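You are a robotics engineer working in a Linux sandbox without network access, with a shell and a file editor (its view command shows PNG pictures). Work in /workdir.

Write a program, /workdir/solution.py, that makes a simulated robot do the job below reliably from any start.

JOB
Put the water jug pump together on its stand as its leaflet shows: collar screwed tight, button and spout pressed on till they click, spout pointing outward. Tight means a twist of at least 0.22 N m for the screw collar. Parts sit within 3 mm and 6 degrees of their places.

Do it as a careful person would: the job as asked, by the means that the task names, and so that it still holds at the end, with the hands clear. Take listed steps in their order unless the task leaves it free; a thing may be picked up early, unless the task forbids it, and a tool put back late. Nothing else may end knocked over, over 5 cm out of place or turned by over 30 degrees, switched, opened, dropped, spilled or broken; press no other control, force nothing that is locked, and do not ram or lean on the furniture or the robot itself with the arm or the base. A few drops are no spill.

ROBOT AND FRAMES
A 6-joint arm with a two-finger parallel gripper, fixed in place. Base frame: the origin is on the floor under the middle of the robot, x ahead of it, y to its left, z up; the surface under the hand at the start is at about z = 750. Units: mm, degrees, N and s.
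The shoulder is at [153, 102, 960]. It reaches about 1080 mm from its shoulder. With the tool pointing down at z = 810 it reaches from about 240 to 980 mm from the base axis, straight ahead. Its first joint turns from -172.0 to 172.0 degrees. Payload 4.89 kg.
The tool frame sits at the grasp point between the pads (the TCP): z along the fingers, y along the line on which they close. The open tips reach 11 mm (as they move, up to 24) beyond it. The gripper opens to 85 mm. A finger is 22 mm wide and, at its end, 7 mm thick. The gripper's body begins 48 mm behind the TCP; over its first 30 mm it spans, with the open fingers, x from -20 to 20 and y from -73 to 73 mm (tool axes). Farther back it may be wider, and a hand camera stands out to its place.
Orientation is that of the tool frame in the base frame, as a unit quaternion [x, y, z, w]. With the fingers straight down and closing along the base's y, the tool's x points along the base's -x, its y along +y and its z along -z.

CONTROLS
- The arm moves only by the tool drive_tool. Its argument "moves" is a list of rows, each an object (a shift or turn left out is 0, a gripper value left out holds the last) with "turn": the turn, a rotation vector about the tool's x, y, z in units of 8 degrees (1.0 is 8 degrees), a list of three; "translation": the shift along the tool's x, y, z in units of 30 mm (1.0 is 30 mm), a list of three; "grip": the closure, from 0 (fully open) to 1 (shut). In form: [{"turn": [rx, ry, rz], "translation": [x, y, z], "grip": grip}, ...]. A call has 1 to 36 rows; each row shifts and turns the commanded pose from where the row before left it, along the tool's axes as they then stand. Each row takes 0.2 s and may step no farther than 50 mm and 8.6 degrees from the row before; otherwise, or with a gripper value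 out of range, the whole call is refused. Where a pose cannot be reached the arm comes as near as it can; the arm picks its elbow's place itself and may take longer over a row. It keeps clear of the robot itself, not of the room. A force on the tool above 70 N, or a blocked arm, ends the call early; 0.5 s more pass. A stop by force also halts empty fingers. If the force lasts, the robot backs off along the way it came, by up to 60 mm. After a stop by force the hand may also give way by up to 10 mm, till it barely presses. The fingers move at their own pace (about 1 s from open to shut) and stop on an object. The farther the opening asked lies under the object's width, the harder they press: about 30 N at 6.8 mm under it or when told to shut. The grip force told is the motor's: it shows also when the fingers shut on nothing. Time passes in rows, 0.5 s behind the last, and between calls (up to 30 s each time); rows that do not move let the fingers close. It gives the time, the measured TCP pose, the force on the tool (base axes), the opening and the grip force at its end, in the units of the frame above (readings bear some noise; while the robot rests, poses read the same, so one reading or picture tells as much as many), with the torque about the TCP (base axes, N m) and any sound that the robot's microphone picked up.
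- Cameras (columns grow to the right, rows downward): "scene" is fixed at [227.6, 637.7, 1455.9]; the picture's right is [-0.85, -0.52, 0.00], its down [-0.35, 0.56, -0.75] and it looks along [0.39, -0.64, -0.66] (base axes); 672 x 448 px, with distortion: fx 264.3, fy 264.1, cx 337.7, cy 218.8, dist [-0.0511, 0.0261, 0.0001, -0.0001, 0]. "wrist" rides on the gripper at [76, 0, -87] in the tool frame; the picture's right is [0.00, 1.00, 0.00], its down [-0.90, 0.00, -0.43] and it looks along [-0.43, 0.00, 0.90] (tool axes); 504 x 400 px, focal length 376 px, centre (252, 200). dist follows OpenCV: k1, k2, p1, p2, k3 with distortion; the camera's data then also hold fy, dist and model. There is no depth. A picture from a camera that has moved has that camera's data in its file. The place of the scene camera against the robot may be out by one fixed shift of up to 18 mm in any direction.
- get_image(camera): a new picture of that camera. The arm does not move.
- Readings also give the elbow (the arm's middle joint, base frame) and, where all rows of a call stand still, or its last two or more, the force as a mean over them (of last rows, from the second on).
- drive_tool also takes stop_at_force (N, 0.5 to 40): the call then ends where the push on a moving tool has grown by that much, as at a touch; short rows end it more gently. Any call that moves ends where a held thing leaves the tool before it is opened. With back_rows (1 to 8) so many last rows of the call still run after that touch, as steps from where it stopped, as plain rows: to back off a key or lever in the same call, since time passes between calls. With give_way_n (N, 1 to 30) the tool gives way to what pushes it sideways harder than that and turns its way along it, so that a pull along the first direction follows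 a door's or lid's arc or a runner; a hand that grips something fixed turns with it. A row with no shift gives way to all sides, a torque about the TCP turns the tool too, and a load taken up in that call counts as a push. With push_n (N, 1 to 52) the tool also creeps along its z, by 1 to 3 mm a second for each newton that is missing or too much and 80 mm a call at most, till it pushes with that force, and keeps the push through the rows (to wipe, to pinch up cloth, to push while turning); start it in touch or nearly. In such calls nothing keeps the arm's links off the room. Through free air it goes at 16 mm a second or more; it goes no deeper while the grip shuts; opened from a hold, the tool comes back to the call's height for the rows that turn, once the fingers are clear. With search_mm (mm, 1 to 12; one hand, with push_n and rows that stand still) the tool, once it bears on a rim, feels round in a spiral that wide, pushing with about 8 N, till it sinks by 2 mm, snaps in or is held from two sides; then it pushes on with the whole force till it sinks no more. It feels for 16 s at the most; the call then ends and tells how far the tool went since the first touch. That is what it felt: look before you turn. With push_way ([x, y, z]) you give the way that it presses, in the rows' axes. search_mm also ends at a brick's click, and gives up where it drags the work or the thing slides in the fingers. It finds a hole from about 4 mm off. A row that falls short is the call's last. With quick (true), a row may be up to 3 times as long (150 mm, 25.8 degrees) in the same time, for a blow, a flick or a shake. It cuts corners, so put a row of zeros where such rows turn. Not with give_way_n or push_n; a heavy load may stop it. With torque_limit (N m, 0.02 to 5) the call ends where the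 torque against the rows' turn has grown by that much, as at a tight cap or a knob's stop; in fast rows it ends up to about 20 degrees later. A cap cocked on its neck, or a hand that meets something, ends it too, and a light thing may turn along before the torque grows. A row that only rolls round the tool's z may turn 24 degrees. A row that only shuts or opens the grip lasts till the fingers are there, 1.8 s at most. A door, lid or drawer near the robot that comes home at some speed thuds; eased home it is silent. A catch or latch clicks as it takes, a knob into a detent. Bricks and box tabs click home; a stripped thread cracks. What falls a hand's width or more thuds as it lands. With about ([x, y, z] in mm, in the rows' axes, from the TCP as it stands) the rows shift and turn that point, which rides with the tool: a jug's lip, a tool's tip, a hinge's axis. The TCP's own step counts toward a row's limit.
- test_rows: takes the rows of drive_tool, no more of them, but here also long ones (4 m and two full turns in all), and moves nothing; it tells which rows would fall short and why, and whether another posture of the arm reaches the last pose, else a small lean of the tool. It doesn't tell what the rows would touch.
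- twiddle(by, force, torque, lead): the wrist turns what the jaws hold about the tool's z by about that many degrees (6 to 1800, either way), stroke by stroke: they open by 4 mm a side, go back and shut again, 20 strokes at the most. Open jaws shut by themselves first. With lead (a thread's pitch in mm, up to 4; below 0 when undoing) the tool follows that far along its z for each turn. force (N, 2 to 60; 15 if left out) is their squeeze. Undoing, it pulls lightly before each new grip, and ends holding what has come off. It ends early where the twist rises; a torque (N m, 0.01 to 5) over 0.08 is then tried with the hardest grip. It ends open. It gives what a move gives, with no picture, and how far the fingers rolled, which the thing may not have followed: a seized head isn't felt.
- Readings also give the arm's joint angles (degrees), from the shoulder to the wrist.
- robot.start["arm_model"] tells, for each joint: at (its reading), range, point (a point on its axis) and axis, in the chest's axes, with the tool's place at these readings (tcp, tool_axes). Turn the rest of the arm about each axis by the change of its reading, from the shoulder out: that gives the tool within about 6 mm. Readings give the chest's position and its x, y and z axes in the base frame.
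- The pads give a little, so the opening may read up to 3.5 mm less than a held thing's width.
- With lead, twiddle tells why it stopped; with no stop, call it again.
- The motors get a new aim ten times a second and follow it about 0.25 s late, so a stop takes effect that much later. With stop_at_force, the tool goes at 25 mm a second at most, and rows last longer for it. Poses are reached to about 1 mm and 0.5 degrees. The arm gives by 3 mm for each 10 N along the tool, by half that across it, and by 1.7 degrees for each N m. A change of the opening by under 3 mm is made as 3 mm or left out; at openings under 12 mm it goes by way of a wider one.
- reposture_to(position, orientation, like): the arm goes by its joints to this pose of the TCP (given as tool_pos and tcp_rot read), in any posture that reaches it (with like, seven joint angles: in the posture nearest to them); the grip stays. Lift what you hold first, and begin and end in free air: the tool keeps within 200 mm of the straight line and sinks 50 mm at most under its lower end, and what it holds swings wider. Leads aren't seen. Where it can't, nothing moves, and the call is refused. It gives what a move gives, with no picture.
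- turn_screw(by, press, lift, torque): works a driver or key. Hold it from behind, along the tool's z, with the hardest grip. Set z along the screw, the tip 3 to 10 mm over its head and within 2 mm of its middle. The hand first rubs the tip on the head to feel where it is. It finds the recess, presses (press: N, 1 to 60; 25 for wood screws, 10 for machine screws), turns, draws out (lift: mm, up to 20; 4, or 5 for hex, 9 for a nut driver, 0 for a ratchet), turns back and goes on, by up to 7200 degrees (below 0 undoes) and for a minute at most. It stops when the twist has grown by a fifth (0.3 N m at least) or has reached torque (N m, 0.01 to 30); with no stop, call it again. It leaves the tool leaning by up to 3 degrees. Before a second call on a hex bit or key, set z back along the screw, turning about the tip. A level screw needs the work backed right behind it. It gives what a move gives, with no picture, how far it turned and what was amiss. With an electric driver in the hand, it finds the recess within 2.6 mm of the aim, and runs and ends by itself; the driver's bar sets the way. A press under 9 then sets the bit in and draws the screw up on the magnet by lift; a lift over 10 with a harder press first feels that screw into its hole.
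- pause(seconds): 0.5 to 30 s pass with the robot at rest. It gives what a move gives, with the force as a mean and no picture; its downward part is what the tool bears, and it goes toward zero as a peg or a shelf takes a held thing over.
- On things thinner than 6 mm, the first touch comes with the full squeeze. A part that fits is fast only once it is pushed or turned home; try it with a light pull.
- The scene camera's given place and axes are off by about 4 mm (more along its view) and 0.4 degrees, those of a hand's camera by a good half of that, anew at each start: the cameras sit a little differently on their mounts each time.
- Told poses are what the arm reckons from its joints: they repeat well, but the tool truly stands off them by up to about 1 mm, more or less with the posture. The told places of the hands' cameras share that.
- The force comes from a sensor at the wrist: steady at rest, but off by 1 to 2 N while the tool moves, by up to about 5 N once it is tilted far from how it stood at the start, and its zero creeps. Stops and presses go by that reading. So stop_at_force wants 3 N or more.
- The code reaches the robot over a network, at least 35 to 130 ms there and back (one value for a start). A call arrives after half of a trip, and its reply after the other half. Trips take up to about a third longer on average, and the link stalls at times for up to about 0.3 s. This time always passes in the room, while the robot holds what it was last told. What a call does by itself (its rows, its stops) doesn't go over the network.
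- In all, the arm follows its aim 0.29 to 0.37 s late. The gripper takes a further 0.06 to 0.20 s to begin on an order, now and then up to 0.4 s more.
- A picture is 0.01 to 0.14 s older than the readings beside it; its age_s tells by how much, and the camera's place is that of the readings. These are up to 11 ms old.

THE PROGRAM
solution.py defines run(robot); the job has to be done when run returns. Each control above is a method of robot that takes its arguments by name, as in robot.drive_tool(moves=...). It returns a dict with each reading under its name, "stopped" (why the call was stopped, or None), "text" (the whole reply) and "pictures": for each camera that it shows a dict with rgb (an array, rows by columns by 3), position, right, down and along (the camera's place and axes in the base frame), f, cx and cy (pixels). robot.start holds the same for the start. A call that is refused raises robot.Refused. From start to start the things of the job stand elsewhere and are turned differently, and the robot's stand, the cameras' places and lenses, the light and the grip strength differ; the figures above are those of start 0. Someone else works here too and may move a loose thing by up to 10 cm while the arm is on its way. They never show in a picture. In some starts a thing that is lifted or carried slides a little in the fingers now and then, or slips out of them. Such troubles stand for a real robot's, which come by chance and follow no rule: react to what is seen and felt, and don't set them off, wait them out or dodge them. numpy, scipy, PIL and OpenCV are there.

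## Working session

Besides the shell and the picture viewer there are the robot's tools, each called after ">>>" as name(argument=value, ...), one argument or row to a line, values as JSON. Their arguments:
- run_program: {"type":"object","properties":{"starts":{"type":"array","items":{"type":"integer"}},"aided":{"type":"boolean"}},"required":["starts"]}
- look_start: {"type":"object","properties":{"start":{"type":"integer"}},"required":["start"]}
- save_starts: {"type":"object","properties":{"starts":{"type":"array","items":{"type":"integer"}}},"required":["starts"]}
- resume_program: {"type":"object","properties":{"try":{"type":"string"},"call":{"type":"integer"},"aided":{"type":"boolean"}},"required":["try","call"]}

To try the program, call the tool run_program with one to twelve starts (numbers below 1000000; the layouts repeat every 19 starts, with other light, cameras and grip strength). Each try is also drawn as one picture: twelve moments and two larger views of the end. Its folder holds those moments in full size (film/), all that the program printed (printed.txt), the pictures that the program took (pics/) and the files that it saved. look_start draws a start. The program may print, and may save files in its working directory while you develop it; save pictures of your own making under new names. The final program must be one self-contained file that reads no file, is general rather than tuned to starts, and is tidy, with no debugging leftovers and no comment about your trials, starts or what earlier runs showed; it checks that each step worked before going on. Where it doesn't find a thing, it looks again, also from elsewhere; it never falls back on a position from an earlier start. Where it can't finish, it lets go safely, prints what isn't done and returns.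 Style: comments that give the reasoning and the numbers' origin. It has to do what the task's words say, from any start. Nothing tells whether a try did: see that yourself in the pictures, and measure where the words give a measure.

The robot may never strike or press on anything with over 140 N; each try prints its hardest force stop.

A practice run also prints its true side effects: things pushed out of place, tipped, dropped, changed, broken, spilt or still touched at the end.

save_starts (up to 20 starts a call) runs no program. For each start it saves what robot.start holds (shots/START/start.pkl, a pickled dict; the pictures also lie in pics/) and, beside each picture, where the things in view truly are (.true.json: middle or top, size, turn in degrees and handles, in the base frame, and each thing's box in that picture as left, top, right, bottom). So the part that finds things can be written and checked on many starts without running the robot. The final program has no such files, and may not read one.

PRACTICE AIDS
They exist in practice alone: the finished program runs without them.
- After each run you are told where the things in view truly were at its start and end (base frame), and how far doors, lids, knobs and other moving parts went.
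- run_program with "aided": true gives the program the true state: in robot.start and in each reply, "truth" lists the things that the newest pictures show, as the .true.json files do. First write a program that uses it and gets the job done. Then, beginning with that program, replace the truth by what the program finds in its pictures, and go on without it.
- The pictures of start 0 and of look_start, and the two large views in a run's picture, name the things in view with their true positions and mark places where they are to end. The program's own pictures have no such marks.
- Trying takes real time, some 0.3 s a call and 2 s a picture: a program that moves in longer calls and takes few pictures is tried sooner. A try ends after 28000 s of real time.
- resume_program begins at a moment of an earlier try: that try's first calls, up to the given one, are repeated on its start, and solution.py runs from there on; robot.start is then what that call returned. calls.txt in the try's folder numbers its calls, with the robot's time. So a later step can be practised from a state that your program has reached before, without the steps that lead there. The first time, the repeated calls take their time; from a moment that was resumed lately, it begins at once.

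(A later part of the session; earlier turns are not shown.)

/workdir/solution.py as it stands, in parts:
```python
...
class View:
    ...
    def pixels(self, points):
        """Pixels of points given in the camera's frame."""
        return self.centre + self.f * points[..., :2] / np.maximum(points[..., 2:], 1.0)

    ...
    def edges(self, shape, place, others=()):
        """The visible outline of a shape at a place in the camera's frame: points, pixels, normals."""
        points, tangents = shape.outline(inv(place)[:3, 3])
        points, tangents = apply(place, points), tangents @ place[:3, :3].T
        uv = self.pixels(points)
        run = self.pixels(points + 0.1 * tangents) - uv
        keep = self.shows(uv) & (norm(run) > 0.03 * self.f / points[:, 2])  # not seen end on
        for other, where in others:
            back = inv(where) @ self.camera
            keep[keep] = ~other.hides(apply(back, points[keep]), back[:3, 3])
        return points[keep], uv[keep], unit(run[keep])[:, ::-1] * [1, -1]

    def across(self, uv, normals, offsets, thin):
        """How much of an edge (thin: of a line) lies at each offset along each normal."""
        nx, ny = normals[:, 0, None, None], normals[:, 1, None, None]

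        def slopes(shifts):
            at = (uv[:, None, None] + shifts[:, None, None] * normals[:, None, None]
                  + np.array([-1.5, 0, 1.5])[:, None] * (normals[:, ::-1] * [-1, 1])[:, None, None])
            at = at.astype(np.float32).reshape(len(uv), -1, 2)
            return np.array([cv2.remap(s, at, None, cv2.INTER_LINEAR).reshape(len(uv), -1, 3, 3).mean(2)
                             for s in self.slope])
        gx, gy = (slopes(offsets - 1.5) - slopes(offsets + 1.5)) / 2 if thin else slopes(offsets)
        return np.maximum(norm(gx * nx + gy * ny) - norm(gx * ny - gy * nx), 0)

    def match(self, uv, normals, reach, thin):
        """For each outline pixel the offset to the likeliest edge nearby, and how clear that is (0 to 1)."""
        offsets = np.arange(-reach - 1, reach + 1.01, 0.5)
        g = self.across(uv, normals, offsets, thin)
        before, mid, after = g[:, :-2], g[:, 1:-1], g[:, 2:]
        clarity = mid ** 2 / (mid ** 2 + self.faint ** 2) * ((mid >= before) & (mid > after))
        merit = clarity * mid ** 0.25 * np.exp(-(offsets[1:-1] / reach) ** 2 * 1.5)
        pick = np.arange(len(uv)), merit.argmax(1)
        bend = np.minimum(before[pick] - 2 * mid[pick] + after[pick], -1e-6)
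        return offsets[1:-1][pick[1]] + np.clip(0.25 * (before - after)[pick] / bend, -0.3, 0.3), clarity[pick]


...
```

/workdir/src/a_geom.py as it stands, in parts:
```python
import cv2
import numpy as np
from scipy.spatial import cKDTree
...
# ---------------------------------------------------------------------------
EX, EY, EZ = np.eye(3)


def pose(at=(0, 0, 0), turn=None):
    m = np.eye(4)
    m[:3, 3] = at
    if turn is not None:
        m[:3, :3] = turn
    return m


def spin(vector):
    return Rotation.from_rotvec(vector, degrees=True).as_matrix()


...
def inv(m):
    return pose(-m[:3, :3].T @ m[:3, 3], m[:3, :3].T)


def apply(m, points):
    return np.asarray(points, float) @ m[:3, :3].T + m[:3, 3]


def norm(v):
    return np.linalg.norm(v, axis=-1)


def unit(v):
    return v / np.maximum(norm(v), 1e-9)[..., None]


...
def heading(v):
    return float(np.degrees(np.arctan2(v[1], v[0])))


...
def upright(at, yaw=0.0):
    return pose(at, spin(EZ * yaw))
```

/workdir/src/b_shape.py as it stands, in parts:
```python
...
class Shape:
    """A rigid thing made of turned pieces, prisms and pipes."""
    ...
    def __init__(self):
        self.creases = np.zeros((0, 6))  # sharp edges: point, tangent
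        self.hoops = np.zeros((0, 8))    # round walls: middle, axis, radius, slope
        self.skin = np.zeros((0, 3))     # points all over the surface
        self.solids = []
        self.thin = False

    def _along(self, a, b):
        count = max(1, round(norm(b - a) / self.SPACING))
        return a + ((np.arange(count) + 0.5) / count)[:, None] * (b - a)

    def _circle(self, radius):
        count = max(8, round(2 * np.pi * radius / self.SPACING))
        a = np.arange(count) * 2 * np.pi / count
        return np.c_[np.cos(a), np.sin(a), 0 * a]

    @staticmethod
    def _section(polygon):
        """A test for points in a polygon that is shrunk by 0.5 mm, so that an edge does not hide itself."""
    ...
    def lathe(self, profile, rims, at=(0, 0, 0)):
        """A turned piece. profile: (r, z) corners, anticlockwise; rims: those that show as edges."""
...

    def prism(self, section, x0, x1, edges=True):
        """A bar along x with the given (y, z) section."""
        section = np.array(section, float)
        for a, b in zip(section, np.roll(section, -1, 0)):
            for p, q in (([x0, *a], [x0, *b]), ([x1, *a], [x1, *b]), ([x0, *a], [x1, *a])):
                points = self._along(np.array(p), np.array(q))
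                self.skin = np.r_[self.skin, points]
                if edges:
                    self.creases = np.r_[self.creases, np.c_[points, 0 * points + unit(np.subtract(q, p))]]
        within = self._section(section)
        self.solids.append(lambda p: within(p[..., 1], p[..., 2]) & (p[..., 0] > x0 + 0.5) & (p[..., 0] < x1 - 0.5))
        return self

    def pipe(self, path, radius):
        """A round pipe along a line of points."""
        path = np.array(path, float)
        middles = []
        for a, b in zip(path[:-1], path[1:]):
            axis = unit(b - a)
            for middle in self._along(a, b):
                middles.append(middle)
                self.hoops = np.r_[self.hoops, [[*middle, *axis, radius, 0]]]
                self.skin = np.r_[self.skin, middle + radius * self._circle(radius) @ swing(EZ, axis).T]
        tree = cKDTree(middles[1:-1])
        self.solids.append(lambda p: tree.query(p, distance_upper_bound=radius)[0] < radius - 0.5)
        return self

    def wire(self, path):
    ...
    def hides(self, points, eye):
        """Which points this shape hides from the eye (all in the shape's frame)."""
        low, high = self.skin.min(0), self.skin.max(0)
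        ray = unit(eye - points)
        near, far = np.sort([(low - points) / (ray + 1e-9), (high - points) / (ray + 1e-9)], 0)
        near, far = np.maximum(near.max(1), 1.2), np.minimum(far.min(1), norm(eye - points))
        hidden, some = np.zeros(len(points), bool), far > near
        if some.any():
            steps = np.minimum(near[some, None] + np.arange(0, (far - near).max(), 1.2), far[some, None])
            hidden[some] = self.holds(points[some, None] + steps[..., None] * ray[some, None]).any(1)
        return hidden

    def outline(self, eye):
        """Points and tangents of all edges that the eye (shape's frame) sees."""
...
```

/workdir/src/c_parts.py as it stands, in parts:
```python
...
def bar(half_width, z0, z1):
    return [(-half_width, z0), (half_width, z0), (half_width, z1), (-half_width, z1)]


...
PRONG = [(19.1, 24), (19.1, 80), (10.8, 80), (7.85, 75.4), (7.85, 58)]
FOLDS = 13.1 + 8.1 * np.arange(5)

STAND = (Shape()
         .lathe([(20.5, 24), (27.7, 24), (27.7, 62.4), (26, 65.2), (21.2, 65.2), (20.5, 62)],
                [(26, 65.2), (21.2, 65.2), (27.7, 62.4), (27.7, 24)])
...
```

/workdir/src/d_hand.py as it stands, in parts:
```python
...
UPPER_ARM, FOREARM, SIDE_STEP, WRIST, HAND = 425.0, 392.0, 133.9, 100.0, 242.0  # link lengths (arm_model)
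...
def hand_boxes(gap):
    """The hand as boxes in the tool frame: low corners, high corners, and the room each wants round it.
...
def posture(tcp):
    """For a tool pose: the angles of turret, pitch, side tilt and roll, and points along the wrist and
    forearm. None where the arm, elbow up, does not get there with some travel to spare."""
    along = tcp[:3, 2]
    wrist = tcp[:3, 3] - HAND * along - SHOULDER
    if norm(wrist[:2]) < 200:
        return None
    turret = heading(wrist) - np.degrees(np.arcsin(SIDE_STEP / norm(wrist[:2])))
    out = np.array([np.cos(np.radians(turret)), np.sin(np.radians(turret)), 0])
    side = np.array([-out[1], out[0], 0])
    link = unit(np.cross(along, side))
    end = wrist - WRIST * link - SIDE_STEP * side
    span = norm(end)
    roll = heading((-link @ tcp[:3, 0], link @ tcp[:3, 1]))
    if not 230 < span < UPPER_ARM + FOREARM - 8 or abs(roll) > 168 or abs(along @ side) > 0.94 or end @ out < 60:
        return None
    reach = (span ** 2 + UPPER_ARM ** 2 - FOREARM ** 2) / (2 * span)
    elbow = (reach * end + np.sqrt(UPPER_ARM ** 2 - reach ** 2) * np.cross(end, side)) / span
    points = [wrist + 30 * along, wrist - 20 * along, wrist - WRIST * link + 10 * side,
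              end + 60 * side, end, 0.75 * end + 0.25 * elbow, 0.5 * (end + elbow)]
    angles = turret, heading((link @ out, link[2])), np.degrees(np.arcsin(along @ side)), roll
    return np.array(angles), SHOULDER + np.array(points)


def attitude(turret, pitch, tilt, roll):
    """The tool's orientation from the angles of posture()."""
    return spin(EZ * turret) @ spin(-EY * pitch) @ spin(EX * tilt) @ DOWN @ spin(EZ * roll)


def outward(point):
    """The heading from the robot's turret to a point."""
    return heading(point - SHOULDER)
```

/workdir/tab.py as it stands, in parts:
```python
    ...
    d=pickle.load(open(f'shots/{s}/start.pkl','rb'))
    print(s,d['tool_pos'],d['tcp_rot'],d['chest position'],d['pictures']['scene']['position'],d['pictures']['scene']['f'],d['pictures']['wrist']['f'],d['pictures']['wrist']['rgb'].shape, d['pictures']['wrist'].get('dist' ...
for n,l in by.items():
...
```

```bash
cd /workdir; python - <<'E'
exec(open('/workdir/dev/lib.py').read())
for k in (0,1,5,9,14):
    S=pickle.load(open(f'shots/{k}/start.pkl','rb')); v=View(S['pictures']['wrist']); M=inv(pose(S['tool_pos'],Rotation.from_quat(S['tcp_rot']).as_matrix()))@v.told
    print(k,M[:3,3],M[:3,2].round(4)*100,v.f,v.centre,list(S['pictures']['wrist']))
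E
python - <<'E'
import re
p='/workdir/src/a_geom.py'; s=open(p).read()
s=s.replace("import cv2\n","from functools import cached_property, lru_cache\n\nimport cv2\n",1)
s=s.replace("EX, EY, EZ = np.eye(3)\n","EX, EY, EZ = np.eye(3)\nTABLE = 750.0  # height of the work surface, as the task gives it\n")
s=s.replace('''def spin(vector):
    return Rotation.from_rotvec(vector, degrees=True).as_matrix()
''','''def spin(vector):
    return cv2.Rodrigues(np.radians(np.asarray(vector, float)))[0]
''')
s+='''

def raised(m, by):
    return pose(EZ * by) @ m


def grid(xs, ys, zs=(0,)):
    return np.stack(np.meshgrid(xs, ys, zs, indexing="ij"), -1).reshape(-1, 3).astype(float)
'''
open(p,'w').write(s)

p='/workdir/src/b_shape.py'; s=open(p).read()
s=s.replace('''        self.thin = False

''','''        self.thin = False
        self.round = True                # the same all round its z axis

    @cached_property
    def middle(self):
        return (self.skin.min(0) + self.skin.max(0)) / 2

    @cached_property
    def radius(self):
        return norm(self.skin - self.middle).max()

''',1)
a=s.index("    def prism("); b=s.index("    def pipe(")
s=s[:a]+'''    def lines(self, *corners):
        """Sharp edges from corner to corner."""
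        for a, b in zip(np.array(corners[:-1], float), np.array(corners[1:], float)):
            points = self._along(a, b)
            self.creases = np.r_[self.creases, np.c_[points, 0 * points + unit(b - a)]]
        return self

    def prism(self, section, x0, x1):
        """A bar along x with the given (y, z) section."""
        section = np.c_[np.zeros(len(section)), section]
        for a, b in zip(section, np.roll(section, -1, 0)):
            self.lines(b + x0 * EX, a + x0 * EX, a + x1 * EX, b + x1 * EX)
            face = self._along(a, b)[:, None] + self._along(x0 * EX, x1 * EX)
            self.skin = np.r_[self.skin, face.reshape(-1, 3)]
        within = self._section(section[:, 1:])
        self.solids.append(lambda p: within(p[..., 1], p[..., 2]) & (p[..., 0] > x0 + 0.5) & (p[..., 0] < x1 - 0.5))
        self.round = False
        return self

'''+s[b:]
s=s.replace('''[0] < radius - 0.5)
        return self''','''[0] < radius - 0.5)
        self.round = False
        return self''')
s=s.replace('''        low, high = self.skin.min(0), self.skin.max(0)
''','''        low, high = self.bounds
''')
s=s.replace('''    @cached_property
    def middle(self):
        return (self.skin.min(0) + self.skin.max(0)) / 2
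''','''    @cached_property
    def bounds(self):
        return np.array([self.skin.min(0) - 1.5, self.skin.max(0) + 1.5])

    @cached_property
    def middle(self):
        return self.bounds.mean(0)
''')
s=s.replace('''            steps = np.minimum(near[some, None] + np.arange(0, (far - near).max(), 1.2), far[some, None])
''','''            steps = np.minimum(near[some, None] + np.arange(0, (far - near).max(), stride), far[some, None])
''').replace('''        hidden, some = np.zeros(len(points), bool), far > near
''','''        hidden, some = np.zeros(len(points), bool), far > near
        stride = max(1.2, self.radius / 40)
''')
s+='''
    def sketch(self, eye):
        """A coarse outline for searching: some 70 points, kept in store for sight lines 12 degrees apart."""
        sight = eye - self.middle
        turn = spin(EZ * (heading(sight) if self.round else 0))
        points, tangents = self._sketch(tuple(np.round(5 * unit(sight @ turn))))
        return points @ turn.T, tangents @ turn.T

    @lru_cache(maxsize=None)
    def _sketch(self, sight):
        points, tangents = self.outline(self.middle + (300 + self.radius) * unit(np.array(sight)))
        some = np.linspace(0, len(points) - 1, min(len(points), 70)).astype(int)
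        return points[some], tangents[some]
'''
open(p,'w').write(s)

p='/workdir/src/c_parts.py'; s=open(p).read()
s=s.replace('''STAND = (Shape()''','''def printed(*corners):
    """An outline on the leaflet's face, from points (across, up the face)."""
    return [(x, -97 + 0.483 * s, 5 + 0.875 * s) for x, s in corners + corners[:1]]


# The leaflet is an A3 tent card, x to its right, y to its back; the lines are its three dark pictures of the stand.
LEAFLET = (Shape().prism([(-97, 0), (96, 0), (46.5, 265), (-97, 5)], -210, 210)
           .lines(*printed((-172, 243), (-106, 226), (-130, 190), (-197, 207)))
           .lines(*printed((29, 60), (94, 46), (72, 12), (9, 27)))
           .lines(*printed((107, 77), (186, 77), (186, 15), (107, 15))))
BOARD = Shape().prism(bar(100, 0, 8), -100, 100)
# The two boards carry a holder each: its place on the board, and its shape.
HOLDERS = [(at, Shape().lathe([(6.5, 8), (13.8, 8), (13.8, top), (6.5, top)], [(13.8, top), (6.5, top), (13.8, 8)]))
           for at, top in (((-54, 49, 0), 40), ((-2, 54, 0), 28))]
STAND = (Shape()''').replace("np.arange(5)\n\ndef","np.arange(5)\n\n\ndef")
open(p,'w').write(s)

p='/workdir/src/d_hand.py'; s=open(p).read()
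s=s.replace('''    if not 230 < span < UPPER_ARM + FOREARM - 8 or abs(roll) > 168 or abs(along @ side) > 0.94 or end @ out < 60:
        return None
''','''    tilt = np.degrees(np.arcsin(along @ side))
    # Tilted by over 45 degrees towards the forearm, the camera meets it.
    if not (230 < span < UPPER_ARM + FOREARM - 8 and abs(roll) < 168 and -44 < tilt < 68 and end @ out > 60):
        return None
''').replace('''    points = [wrist + 30''','''    if elbow @ out < (-80 if turret > 15 else -230):  # the robot's mast stands behind it on the right
        return None
    points = [wrist + 30''').replace("np.degrees(np.arcsin(along @ side)), roll\n","tilt, roll\n")
open(p,'w').write(s)
E
cat > src/e_vision.py <<'E'


# ---------------------------------------------------------------------------
# Seeing: shapes are fitted to the edges in pictures of the hand camera.
# ---------------------------------------------------------------------------
def camera_of(picture):
    axes = np.array([picture[k] for k in ("right", "down", "along")]).T
    return pose(picture["position"], Rotation.from_matrix(axes).as_matrix())


class View:
    """One picture with its camera, its colour slopes and the pixels that the fingers leave clear."""

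    def __init__(self, picture, gap, told_mount, mount):
        self.rgb, self.f, self.gap = picture["rgb"], picture["f"], gap
        self.centre = np.array([picture["cx"], picture["cy"]]) - 0.5  # pixel middles lie at whole numbers
        self.tool = camera_of(picture) @ inv(told_mount)
        self.image = cv2.GaussianBlur(self.rgb.astype(np.float32), (0, 0), 0.7)
        self.image *= 128 / np.percentile(self.image, 60)
        self.slope = [cv2.Sobel(self.image, -1, 1 - k, k, scale=1 / 8) for k in (0, 1)]
        # The median slope is that of the grain; an edge counts half when it is 3 times as steep.
        self.faint = max(3 * float(np.median(norm(self.slope[0]))), 2.5)
        self.mount_at(mount)

    def mount_at(self, mount):
        """Takes the camera to sit at this pose in the tool frame."""
        self.camera = self.tool @ mount
        self.clear = np.zeros(self.rgb.shape[:2], np.uint8)
        self.clear[2:-2, 2:-2] = 1
        for low, high, _ in list(zip(*hand_boxes(self.gap)))[:10]:
            self.paint(self.clear, apply(inv(mount), grid(*zip(low - 0.7, high + 0.7))))
        self.responses = {}

    def paint(self, mask, points):
        """Zeroes the convex patch that these points (camera's frame) cover."""
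        uv = np.clip(self.pixels(points[points[:, 2] > 5]), -3000, 3000)
        if len(uv) > 2:
            cv2.fillConvexPoly(mask, cv2.convexHull(np.round(uv).astype(np.int32)), 0)

    def pixels(self, points):
        """Pixels of points given in the camera's frame."""
        return self.centre + self.f * points[..., :2] / np.maximum(points[..., 2:], 1.0)

    def cells(self, uv):
        """Rows and columns; what lies outside the picture goes to its border, which is never clear."""
        return (np.clip(uv[..., 1] + 0.5, 0, self.clear.shape[0] - 1).astype(int),
                np.clip(uv[..., 0] + 0.5, 0, self.clear.shape[1] - 1).astype(int))

    def shows(self, uv):
        return self.clear[self.cells(uv)] > 0

    def hidden(self, points, others):
        """Which points (base frame) lie behind one of the other things."""
        hidden = np.zeros(len(points), bool)
        for other, where in others:
            hidden[~hidden] = other.hides(apply(inv(where), points[~hidden]), apply(inv(where), self.camera[:3, 3]))
        return hidden

    def edges(self, shape, place, others=()):
        """The visible outline of a shape at a place in the camera's frame: points, pixels, normals."""
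        points, tangents = shape.outline(inv(place)[:3, 3])
        points, tangents = apply(place, points), tangents @ place[:3, :3].T
        uv = self.pixels(points)
        run = self.pixels(points + 0.1 * tangents) - uv
        keep = self.shows(uv) & (norm(run) > 0.03 * self.f / points[:, 2])  # not seen end on
        keep[keep] = ~self.hidden(apply(self.camera, points[keep]), others)
        return points[keep], uv[keep], unit(run[keep])[:, ::-1] * [1, -1]

    def across(self, uv, normals, offsets, thin):
        """How much of an edge (thin: of a line) lies at each offset along each normal."""
        nx, ny = normals[:, 0, None, None], normals[:, 1, None, None]

        def slopes(shifts):
            at = (uv[:, None, None] + shifts[:, None, None] * normals[:, None, None]
                  + np.array([-1.5, 0, 1.5])[:, None] * (normals[:, ::-1] * [-1, 1])[:, None, None])
            at = at.astype(np.float32).reshape(len(uv), -1, 2)
            return np.array([cv2.remap(s, at, None, cv2.INTER_LINEAR).reshape(len(uv), -1, 3, 3).mean(2)
                             for s in self.slope])
        gx, gy = (slopes(offsets - 1.5) - slopes(offsets + 1.5)) / 2 if thin else slopes(offsets)
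        return np.maximum(norm(gx * nx + gy * ny) - norm(gx * ny - gy * nx), 0)

    def match(self, uv, normals, reach, thin):
        """For each outline pixel the offset to the likeliest edge nearby, and how clear that is (0 to 1)."""
        offsets = np.arange(-reach - 1, reach + 1.01, 0.5)
        g = self.across(uv, normals, offsets, thin)
        before, mid, after = g[:, :-2], g[:, 1:-1], g[:, 2:]
        clarity = mid ** 2 / (mid ** 2 + self.faint ** 2) * ((mid >= before) & (mid > after))
        merit = clarity * mid ** 0.25 * np.exp(-(offsets[1:-1] / reach) ** 2 * 1.5)
        pick = np.arange(len(uv)), merit.argmax(1)
        bend = np.minimum(before[pick] - 2 * mid[pick] + after[pick], -1e-6)
        return offsets[1:-1][pick[1]] + np.clip(0.25 * (before - after)[pick] / bend, -0.3, 0.3), clarity[pick]

    @cached_property
    def grain(self):
        """For each pixel how clear an edge runs through it, and twice the angle of its normal (radians)."""
        gx, gy = self.slope
        stretch, shear = (gx * gx - gy * gy).sum(2), 2 * (gx * gy).sum(2)
        power = np.hypot(stretch, shear)
        return power / (power + self.faint ** 2), np.arctan2(shear, stretch)

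    def response(self, slack):
        """For eight directions: is there an edge within slack pixels that runs this way rather than any way?"""
        if slack not in self.responses:
            clarity, double = self.grain
            disc = cv2.getStructuringElement(cv2.MORPH_ELLIPSE, (2 * slack + 1,) * 2)
            maps = np.array([cv2.dilate(clarity * np.maximum(np.cos(double - k * np.pi / 4), 0) ** 2, disc)
                             for k in range(8)], np.float32)
            self.responses[slack] = (maps - 0.7 * maps.mean(0)) * self.clear
        return self.responses[slack]

    def likeness(self, colour):
        """How well each pixel has this hue; 13 degrees in colour space cover the cameras' casts."""
        cosine = np.minimum(unit(self.image + 4) @ unit(np.array(colour, np.float32)), 1)
        return np.exp(-(np.degrees(np.arccos(cosine)) / 13) ** 4)

    def cue(self, colour, free):
        """Where a thing may be: its colour or, for a colourless one, edges that run more than one way."""
        if colour != GREY:
            return cv2.GaussianBlur(self.likeness(colour) * free, (0, 0), 10)
        clarity, double = self.grain
        weight = clarity ** 2 * free * cv2.erode(self.likeness(GREY), np.ones((5, 5)))
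        total, stretch, shear = (cv2.GaussianBlur(weight * m, (0, 0), 12) for m in (1, np.cos(double), np.sin(double)))
        return total - np.hypot(stretch, shear)


def adjust(shape, views, place, spread, reaches=(8, 5, 3, 2, 2), others=()):
    """Least squares on the edges. place(x, view) is the shape's pose in that view's camera; x starts at 0
    with the given spread. Returns x, the share of the outline that lies on edges, and its count of points."""
    spread = np.array(spread, float)
    x = np.zeros(len(spread))
    for reach in reaches:
        rows, misses, clarity = [], [], []
        for view in views:
            now = place(x, view)
            points, uv, normals = view.edges(shape, now, others)
            if len(uv) < 8:
                continue
            own = apply(inv(now), points)
            rows.append(np.array([((view.pixels(apply(place(x + d, view), own)) - uv) * normals).sum(1) / 0.01
                                  for d in 0.01 * np.eye(len(x))]).T)
            miss, clear = view.match(uv, normals, reach, shape.thin)
            misses.append(miss)
            clarity.append(clear)
        if not rows:
            return x, 0.0, 0
        rows, misses, clarity = map(np.concatenate, (rows, misses, clarity))
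        step = np.zeros(len(x))
        for _ in range(5):
            # Neighbouring points err together, hence the factor 0.25 against the spread.
            weight = 0.25 * clarity / (1 + ((misses - rows @ step) / (0.3 * reach)) ** 2) / (0.3 * reach) ** 2
            step = np.linalg.solve(rows.T * weight @ rows + np.diag(spread ** -2.0),
                                   rows.T @ (weight * misses) - x / spread ** 2)
        x = x + step
    return x, float(np.mean(clarity * np.exp(-((misses - rows @ step) / 1.2) ** 2))), len(misses)


class Match:
    """A pose, and the share of the outline that lies on edges there. A thing that is there reaches
    0.5 to 0.9, one that is not about 0.15. Of two matches, the one with more outline weighs more."""

    def __init__(self, place=None, share=0.0, count=0):
        self.place, self.share, self.count = place, share, count
        self.merit = (share - 0.15) * count ** 0.3 if count else -1.0


def best(matches):
    return max(matches, key=lambda match: match.merit, default=Match())


FREE = (6, 6, 6, 12, 12, 12)           # spreads of a fit: shifts along, then turns about, the thing's own axes
FLAT = (8, 8, 0.01, 0.01, 0.01, 5)     # a thing that stands flat on the table


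def fit(shape, views, start, spread=FREE, **options):
    """The pose near start in which the shape fits the views best."""
    def nudged(x):
        return start @ pose(shape.middle + x[:3], spin(x[3:])) @ pose(-shape.middle)
    x, share, count = adjust(shape, views, lambda x, view: inv(view.camera) @ nudged(x), spread, **options)
    return Match(nudged(x), share, count)


def scan(shape, views, start, shifts, slack):
    """Tries the shape at start plus each of the shifts (base frame); gives the best score and its pose."""
    total, count = np.zeros(len(shifts)), np.zeros(len(shifts))
    for view in views:
        place = inv(view.camera) @ start
        points, tangents = shape.sketch(inv(place)[:3, 3])
        points = apply(place, points)
        run = view.pixels(points + tangents @ place[:3, :3].T) - view.pixels(points)
        way = np.round(np.arctan2(-run[:, 0], run[:, 1]) * 8 / np.pi).astype(int) % 8
        cells = view.cells(view.pixels(points + (shifts @ view.camera[:3, :3])[:, None]))
        total += view.response(slack)[(way, *cells)].mean(1)
        count += view.clear[cells].mean(1)
    score = total / (count + 0.4)  # a glimpse of a corner must not win
    return score.max(), pose(shifts[score.argmax()]) @ start


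def facing(views, point, radius):
    """The views in which something of a ball round the point can show."""
    def faces(view):
        p = apply(inv(view.camera), point)
        return p[2] > 30 and np.all(np.abs(p[:2]) < view.centre / view.f * p[2] + 0.7 * radius)
    return [view for view in views if faces(view)]


def search(shape, views, starts, reach, step, spread=FREE, others=(), ground=None, keep=5):
    """Scans a square round each start pose, fits the most promising finds and gives them, the best first.
    With ground, a function of points, each trial pose is set down on what lies under it."""
    square = grid(*[np.arange(-reach, reach + 0.1, step)] * 2)
    finds = []
    for start in starts:
        shifts = square
        if ground:
            skin = apply(start, shape.skin[::3])
            foot = skin[skin[:, 2] < skin[:, 2].min() + 1].mean(0)
            shifts = square + np.outer(ground(foot + square) - foot[2], EZ)
        seen = facing(views, apply(start, shape.middle), shape.radius + reach)
        finds.append(scan(shape, seen, start, shifts, max(1, round(step / 3))))
    finds.sort(key=lambda find: -find[0])
    reaches = (2 * step, step + 1, 3, 2, 2) if step < 6 else (step, 8, 5, 3, 2, 2)
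    matches = [fit(shape, facing(views, apply(place, shape.middle), shape.radius), place, spread,
                   reaches=reaches, others=others) for _, place in finds[:keep]]
    return sorted(matches, key=lambda match: -match.merit)


def spots(views, colour, points, others, count):
    """Those of the points where the views agree best that there is something which is not known yet."""
    total, seen = np.zeros(len(points)), np.zeros(len(points))
    for view in views:
        free = view.clear.copy()
        for other, where in others:
            place = inv(view.camera) @ where
            if other in (STAND, BOARD):  # a part may lie on these, so only their edges are struck out
                free[view.cells(view.edges(other, place)[1])] = 0
            else:
                view.paint(free, apply(place, other.skin[::5]))
        free = cv2.erode(free, np.ones((9, 9), np.uint8))
        cells = view.cells(view.pixels(apply(inv(view.camera), points)))
        total += np.sqrt(np.maximum(view.cue(colour, free), 0))[cells] * free[cells]
        seen += free[cells]
    score, found = total / (seen + 0.5), []
    while len(found) < count and score.max() > 0.05:
        found.append(points[score.argmax()])
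        score[norm((points - found[-1])[:, :2]) < 36] = 0
    return found
E
cat >> src/c_parts.py <<'E'

GREY, YELLOW, BLUE, RED = (10, 10, 9), (180, 138, 42), (45, 85, 130), (175, 60, 48)
E
cat > dev/data.py <<'E'
exec(open('/workdir/dev/lib.py').read())
MOUNT=pose((77.05,-0.15,-86.25),np.array([[0,1,0],[-0.9024,0,-0.4309],[-0.4309,0,0.9024]]).T)
def load(k):
    d=glob.glob('/workdir/runs/02[23]_start%d'%(38+k))[0]
    L=pickle.load(open(d+'/log.pkl','rb')); truth={}
    for e in L[::-1]:
        for t in e[3]: truth.setdefault(t['name'],t)
    return [View(e[1],e[2],MOUNT,MOUNT) for e in L],truth
E
cat > /tmp/a.py <<'E'
exec(open('/workdir/dev/data.py').read())
for k in range(19):
    V,tr=load(k); t=tr['pump leaflet']; out=[]; t0=time.time()
    for v in V[:5]:
        look=heading(v.camera[:3,2]); starts=[]
        for d in (450,650,850):
            for a in (-24,-8,8,24) :
                p=v.camera[:3,3]*[1,1,0]+spin(EZ*(look+a))@[d,0,TABLE]
                starts+=[upright(p,outward(p)-90+y) for y in range(-36,37,6)]
        m=search(LEAFLET,[v],starts,112,14,FLAT,keep=3)[0]
        out.append('%.2f/%d/%.1f:%s'%(m.share,m.count,m.merit,int(norm(m.place[:2,3]-t['centre'][:2]))))
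    print(k,out,round(time.time()-t0,1))
E
python /tmp/a.py
```

```text
0 [ 77.1   -0.33 -86.5 ] [-43.08   0.11  90.25] 375.6 [251.5 199.5] ['position', 'right', 'down', 'along', 'f', 'cx', 'cy', 'age_s', 'rgb']
1 [ 76.9  -0.3 -86.2] [-43.    -0.04  90.28] 375.6 [251.5 199.5] ['position', 'right', 'down', 'along', 'f', 'cx', 'cy', 'age_s', 'rgb']
5 [ 77.1   -0.17 -86.  ] [-43.14   0.11  90.21] 375.6 [251.5 199.5] ['position', 'right', 'down', 'along', 'f', 'cx', 'cy', 'age_s', 'rgb']
9 [ 77.     0.05 -86.5 ] [-43.1    0.02  90.24] 375.6 [251.5 199.5] ['position', 'right', 'down', 'along', 'f', 'cx', 'cy', 'age_s', 'rgb']
14 [ 77.03  -0.3  -86.25] [-43.11   0.04  90.23] 375.6 [251.5 199.5] ['position', 'right', 'down', 'along', 'f', 'cx', 'cy', 'age_s', 'rgb']
0 ['0.65/518/3.2:4', '0.53/639/2.6:516', '0.16/1028/0.1:803', '0.21/1032/0.5:513', '0.27/1038/1.0:988'] 1.8
1 ['0.73/416/3.5:3', '0.66/473/3.3:5', '0.16/1031/0.1:835', '0.40/1220/2.1:726', '0.26/1192/0.9:1316'] 1.7
2 ['0.22/1220/0.6:311', '0.15/1042/-0.0:833', '0.29/935/1.1:1171', '0.63/1049/3.9:2', '0.21/764/0.4:525'] 1.9
3 ['0.24/1128/0.8:726', '0.66/715/3.7:0', '0.71/782/4.2:3', '0.36/1197/1.8:1239', '0.34/943/1.5:1369'] 1.8
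4 ['0.68/589/3.6:2', '0.17/1025/0.2:857', '0.27/899/0.9:1046', '0.72/672/4.0:2', '0.23/1014/0.7:1109'] 1.7
5 ['0.27/1209/1.0:506', '0.63/920/3.7:4', '0.17/1024/0.1:785', '0.40/1220/2.1:742', '0.26/1203/1.0:1406'] 1.9
6 ['0.28/1193/1.1:786', '0.70/804/4.1:2', '0.67/736/3.8:2', '0.36/973/1.7:1182', '0.35/904/1.5:1484'] 1.7
7 ['0.67/749/3.8:4', '0.71/742/4.0:3', '0.13/1050/-0.1:889', '0.22/751/0.5:1125', '0.30/1043/1.2:1102'] 1.7
8 ['0.54/287/2.1:9', '0.75/622/4.1:3', '0.16/1220/0.0:755', '0.29/1077/1.1:1122', '0.31/1195/1.3:1307'] 1.8
9 ['0.24/833/0.7:501', '0.19/1085/0.3:849', '0.28/910/1.0:1270', '0.56/1034/3.3:12', '0.31/838/1.2:819'] 1.8
10 ['0.51/1049/2.9:7', '0.44/565/1.9:20', '0.16/1069/0.1:855', '0.32/684/1.2:821', '0.27/1160/1.0:706'] 1.7
11 ['0.27/1220/1.0:495', '0.73/675/4.1:5', '0.13/1221/-0.2:719', '0.29/1070/1.2:1153', '0.32/1193/1.4:1359'] 1.8
12 ['0.20/741/0.3:531', '0.13/835/-0.1:825', '0.26/897/0.9:1155', '0.73/869/4.4:1', '0.65/535/3.3:1'] 1.7
13 ['0.26/1159/0.9:507', '0.60/1043/3.6:7', '0.24/1154/0.7:312', '0.45/839/2.2:705', '0.27/1221/1.0:1391'] 1.8
14 ['0.34/1138/1.6:715', '0.69/579/3.6:5', '0.73/810/4.3:4', '0.36/1122/1.7:1240', '0.27/1158/1.0:1386'] 1.8
15 ['0.76/546/4.0:3', '0.15/756/0.0:806', '0.11/934/-0.3:922', '0.66/733/3.7:1', '0.33/708/1.3:993'] 1.8
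16 ['0.77/274/3.3:2', '0.17/877/0.2:823', '0.18/652/0.2:821', '0.65/409/3.0:7', '0.29/1052/1.1:967'] 1.6
17 ['0.21/633/0.4:533', '0.07/941/-0.6:895', '0.22/979/0.6:1273', '0.66/1139/4.2:1', '0.48/600/2.3:2'] 1.8
18 ['0.26/1031/0.9:467', '0.11/1076/-0.3:736', '0.07/857/-0.6:1022', '0.41/883/2.0:3', '0.26/1027/0.9:727'] 1.8
```

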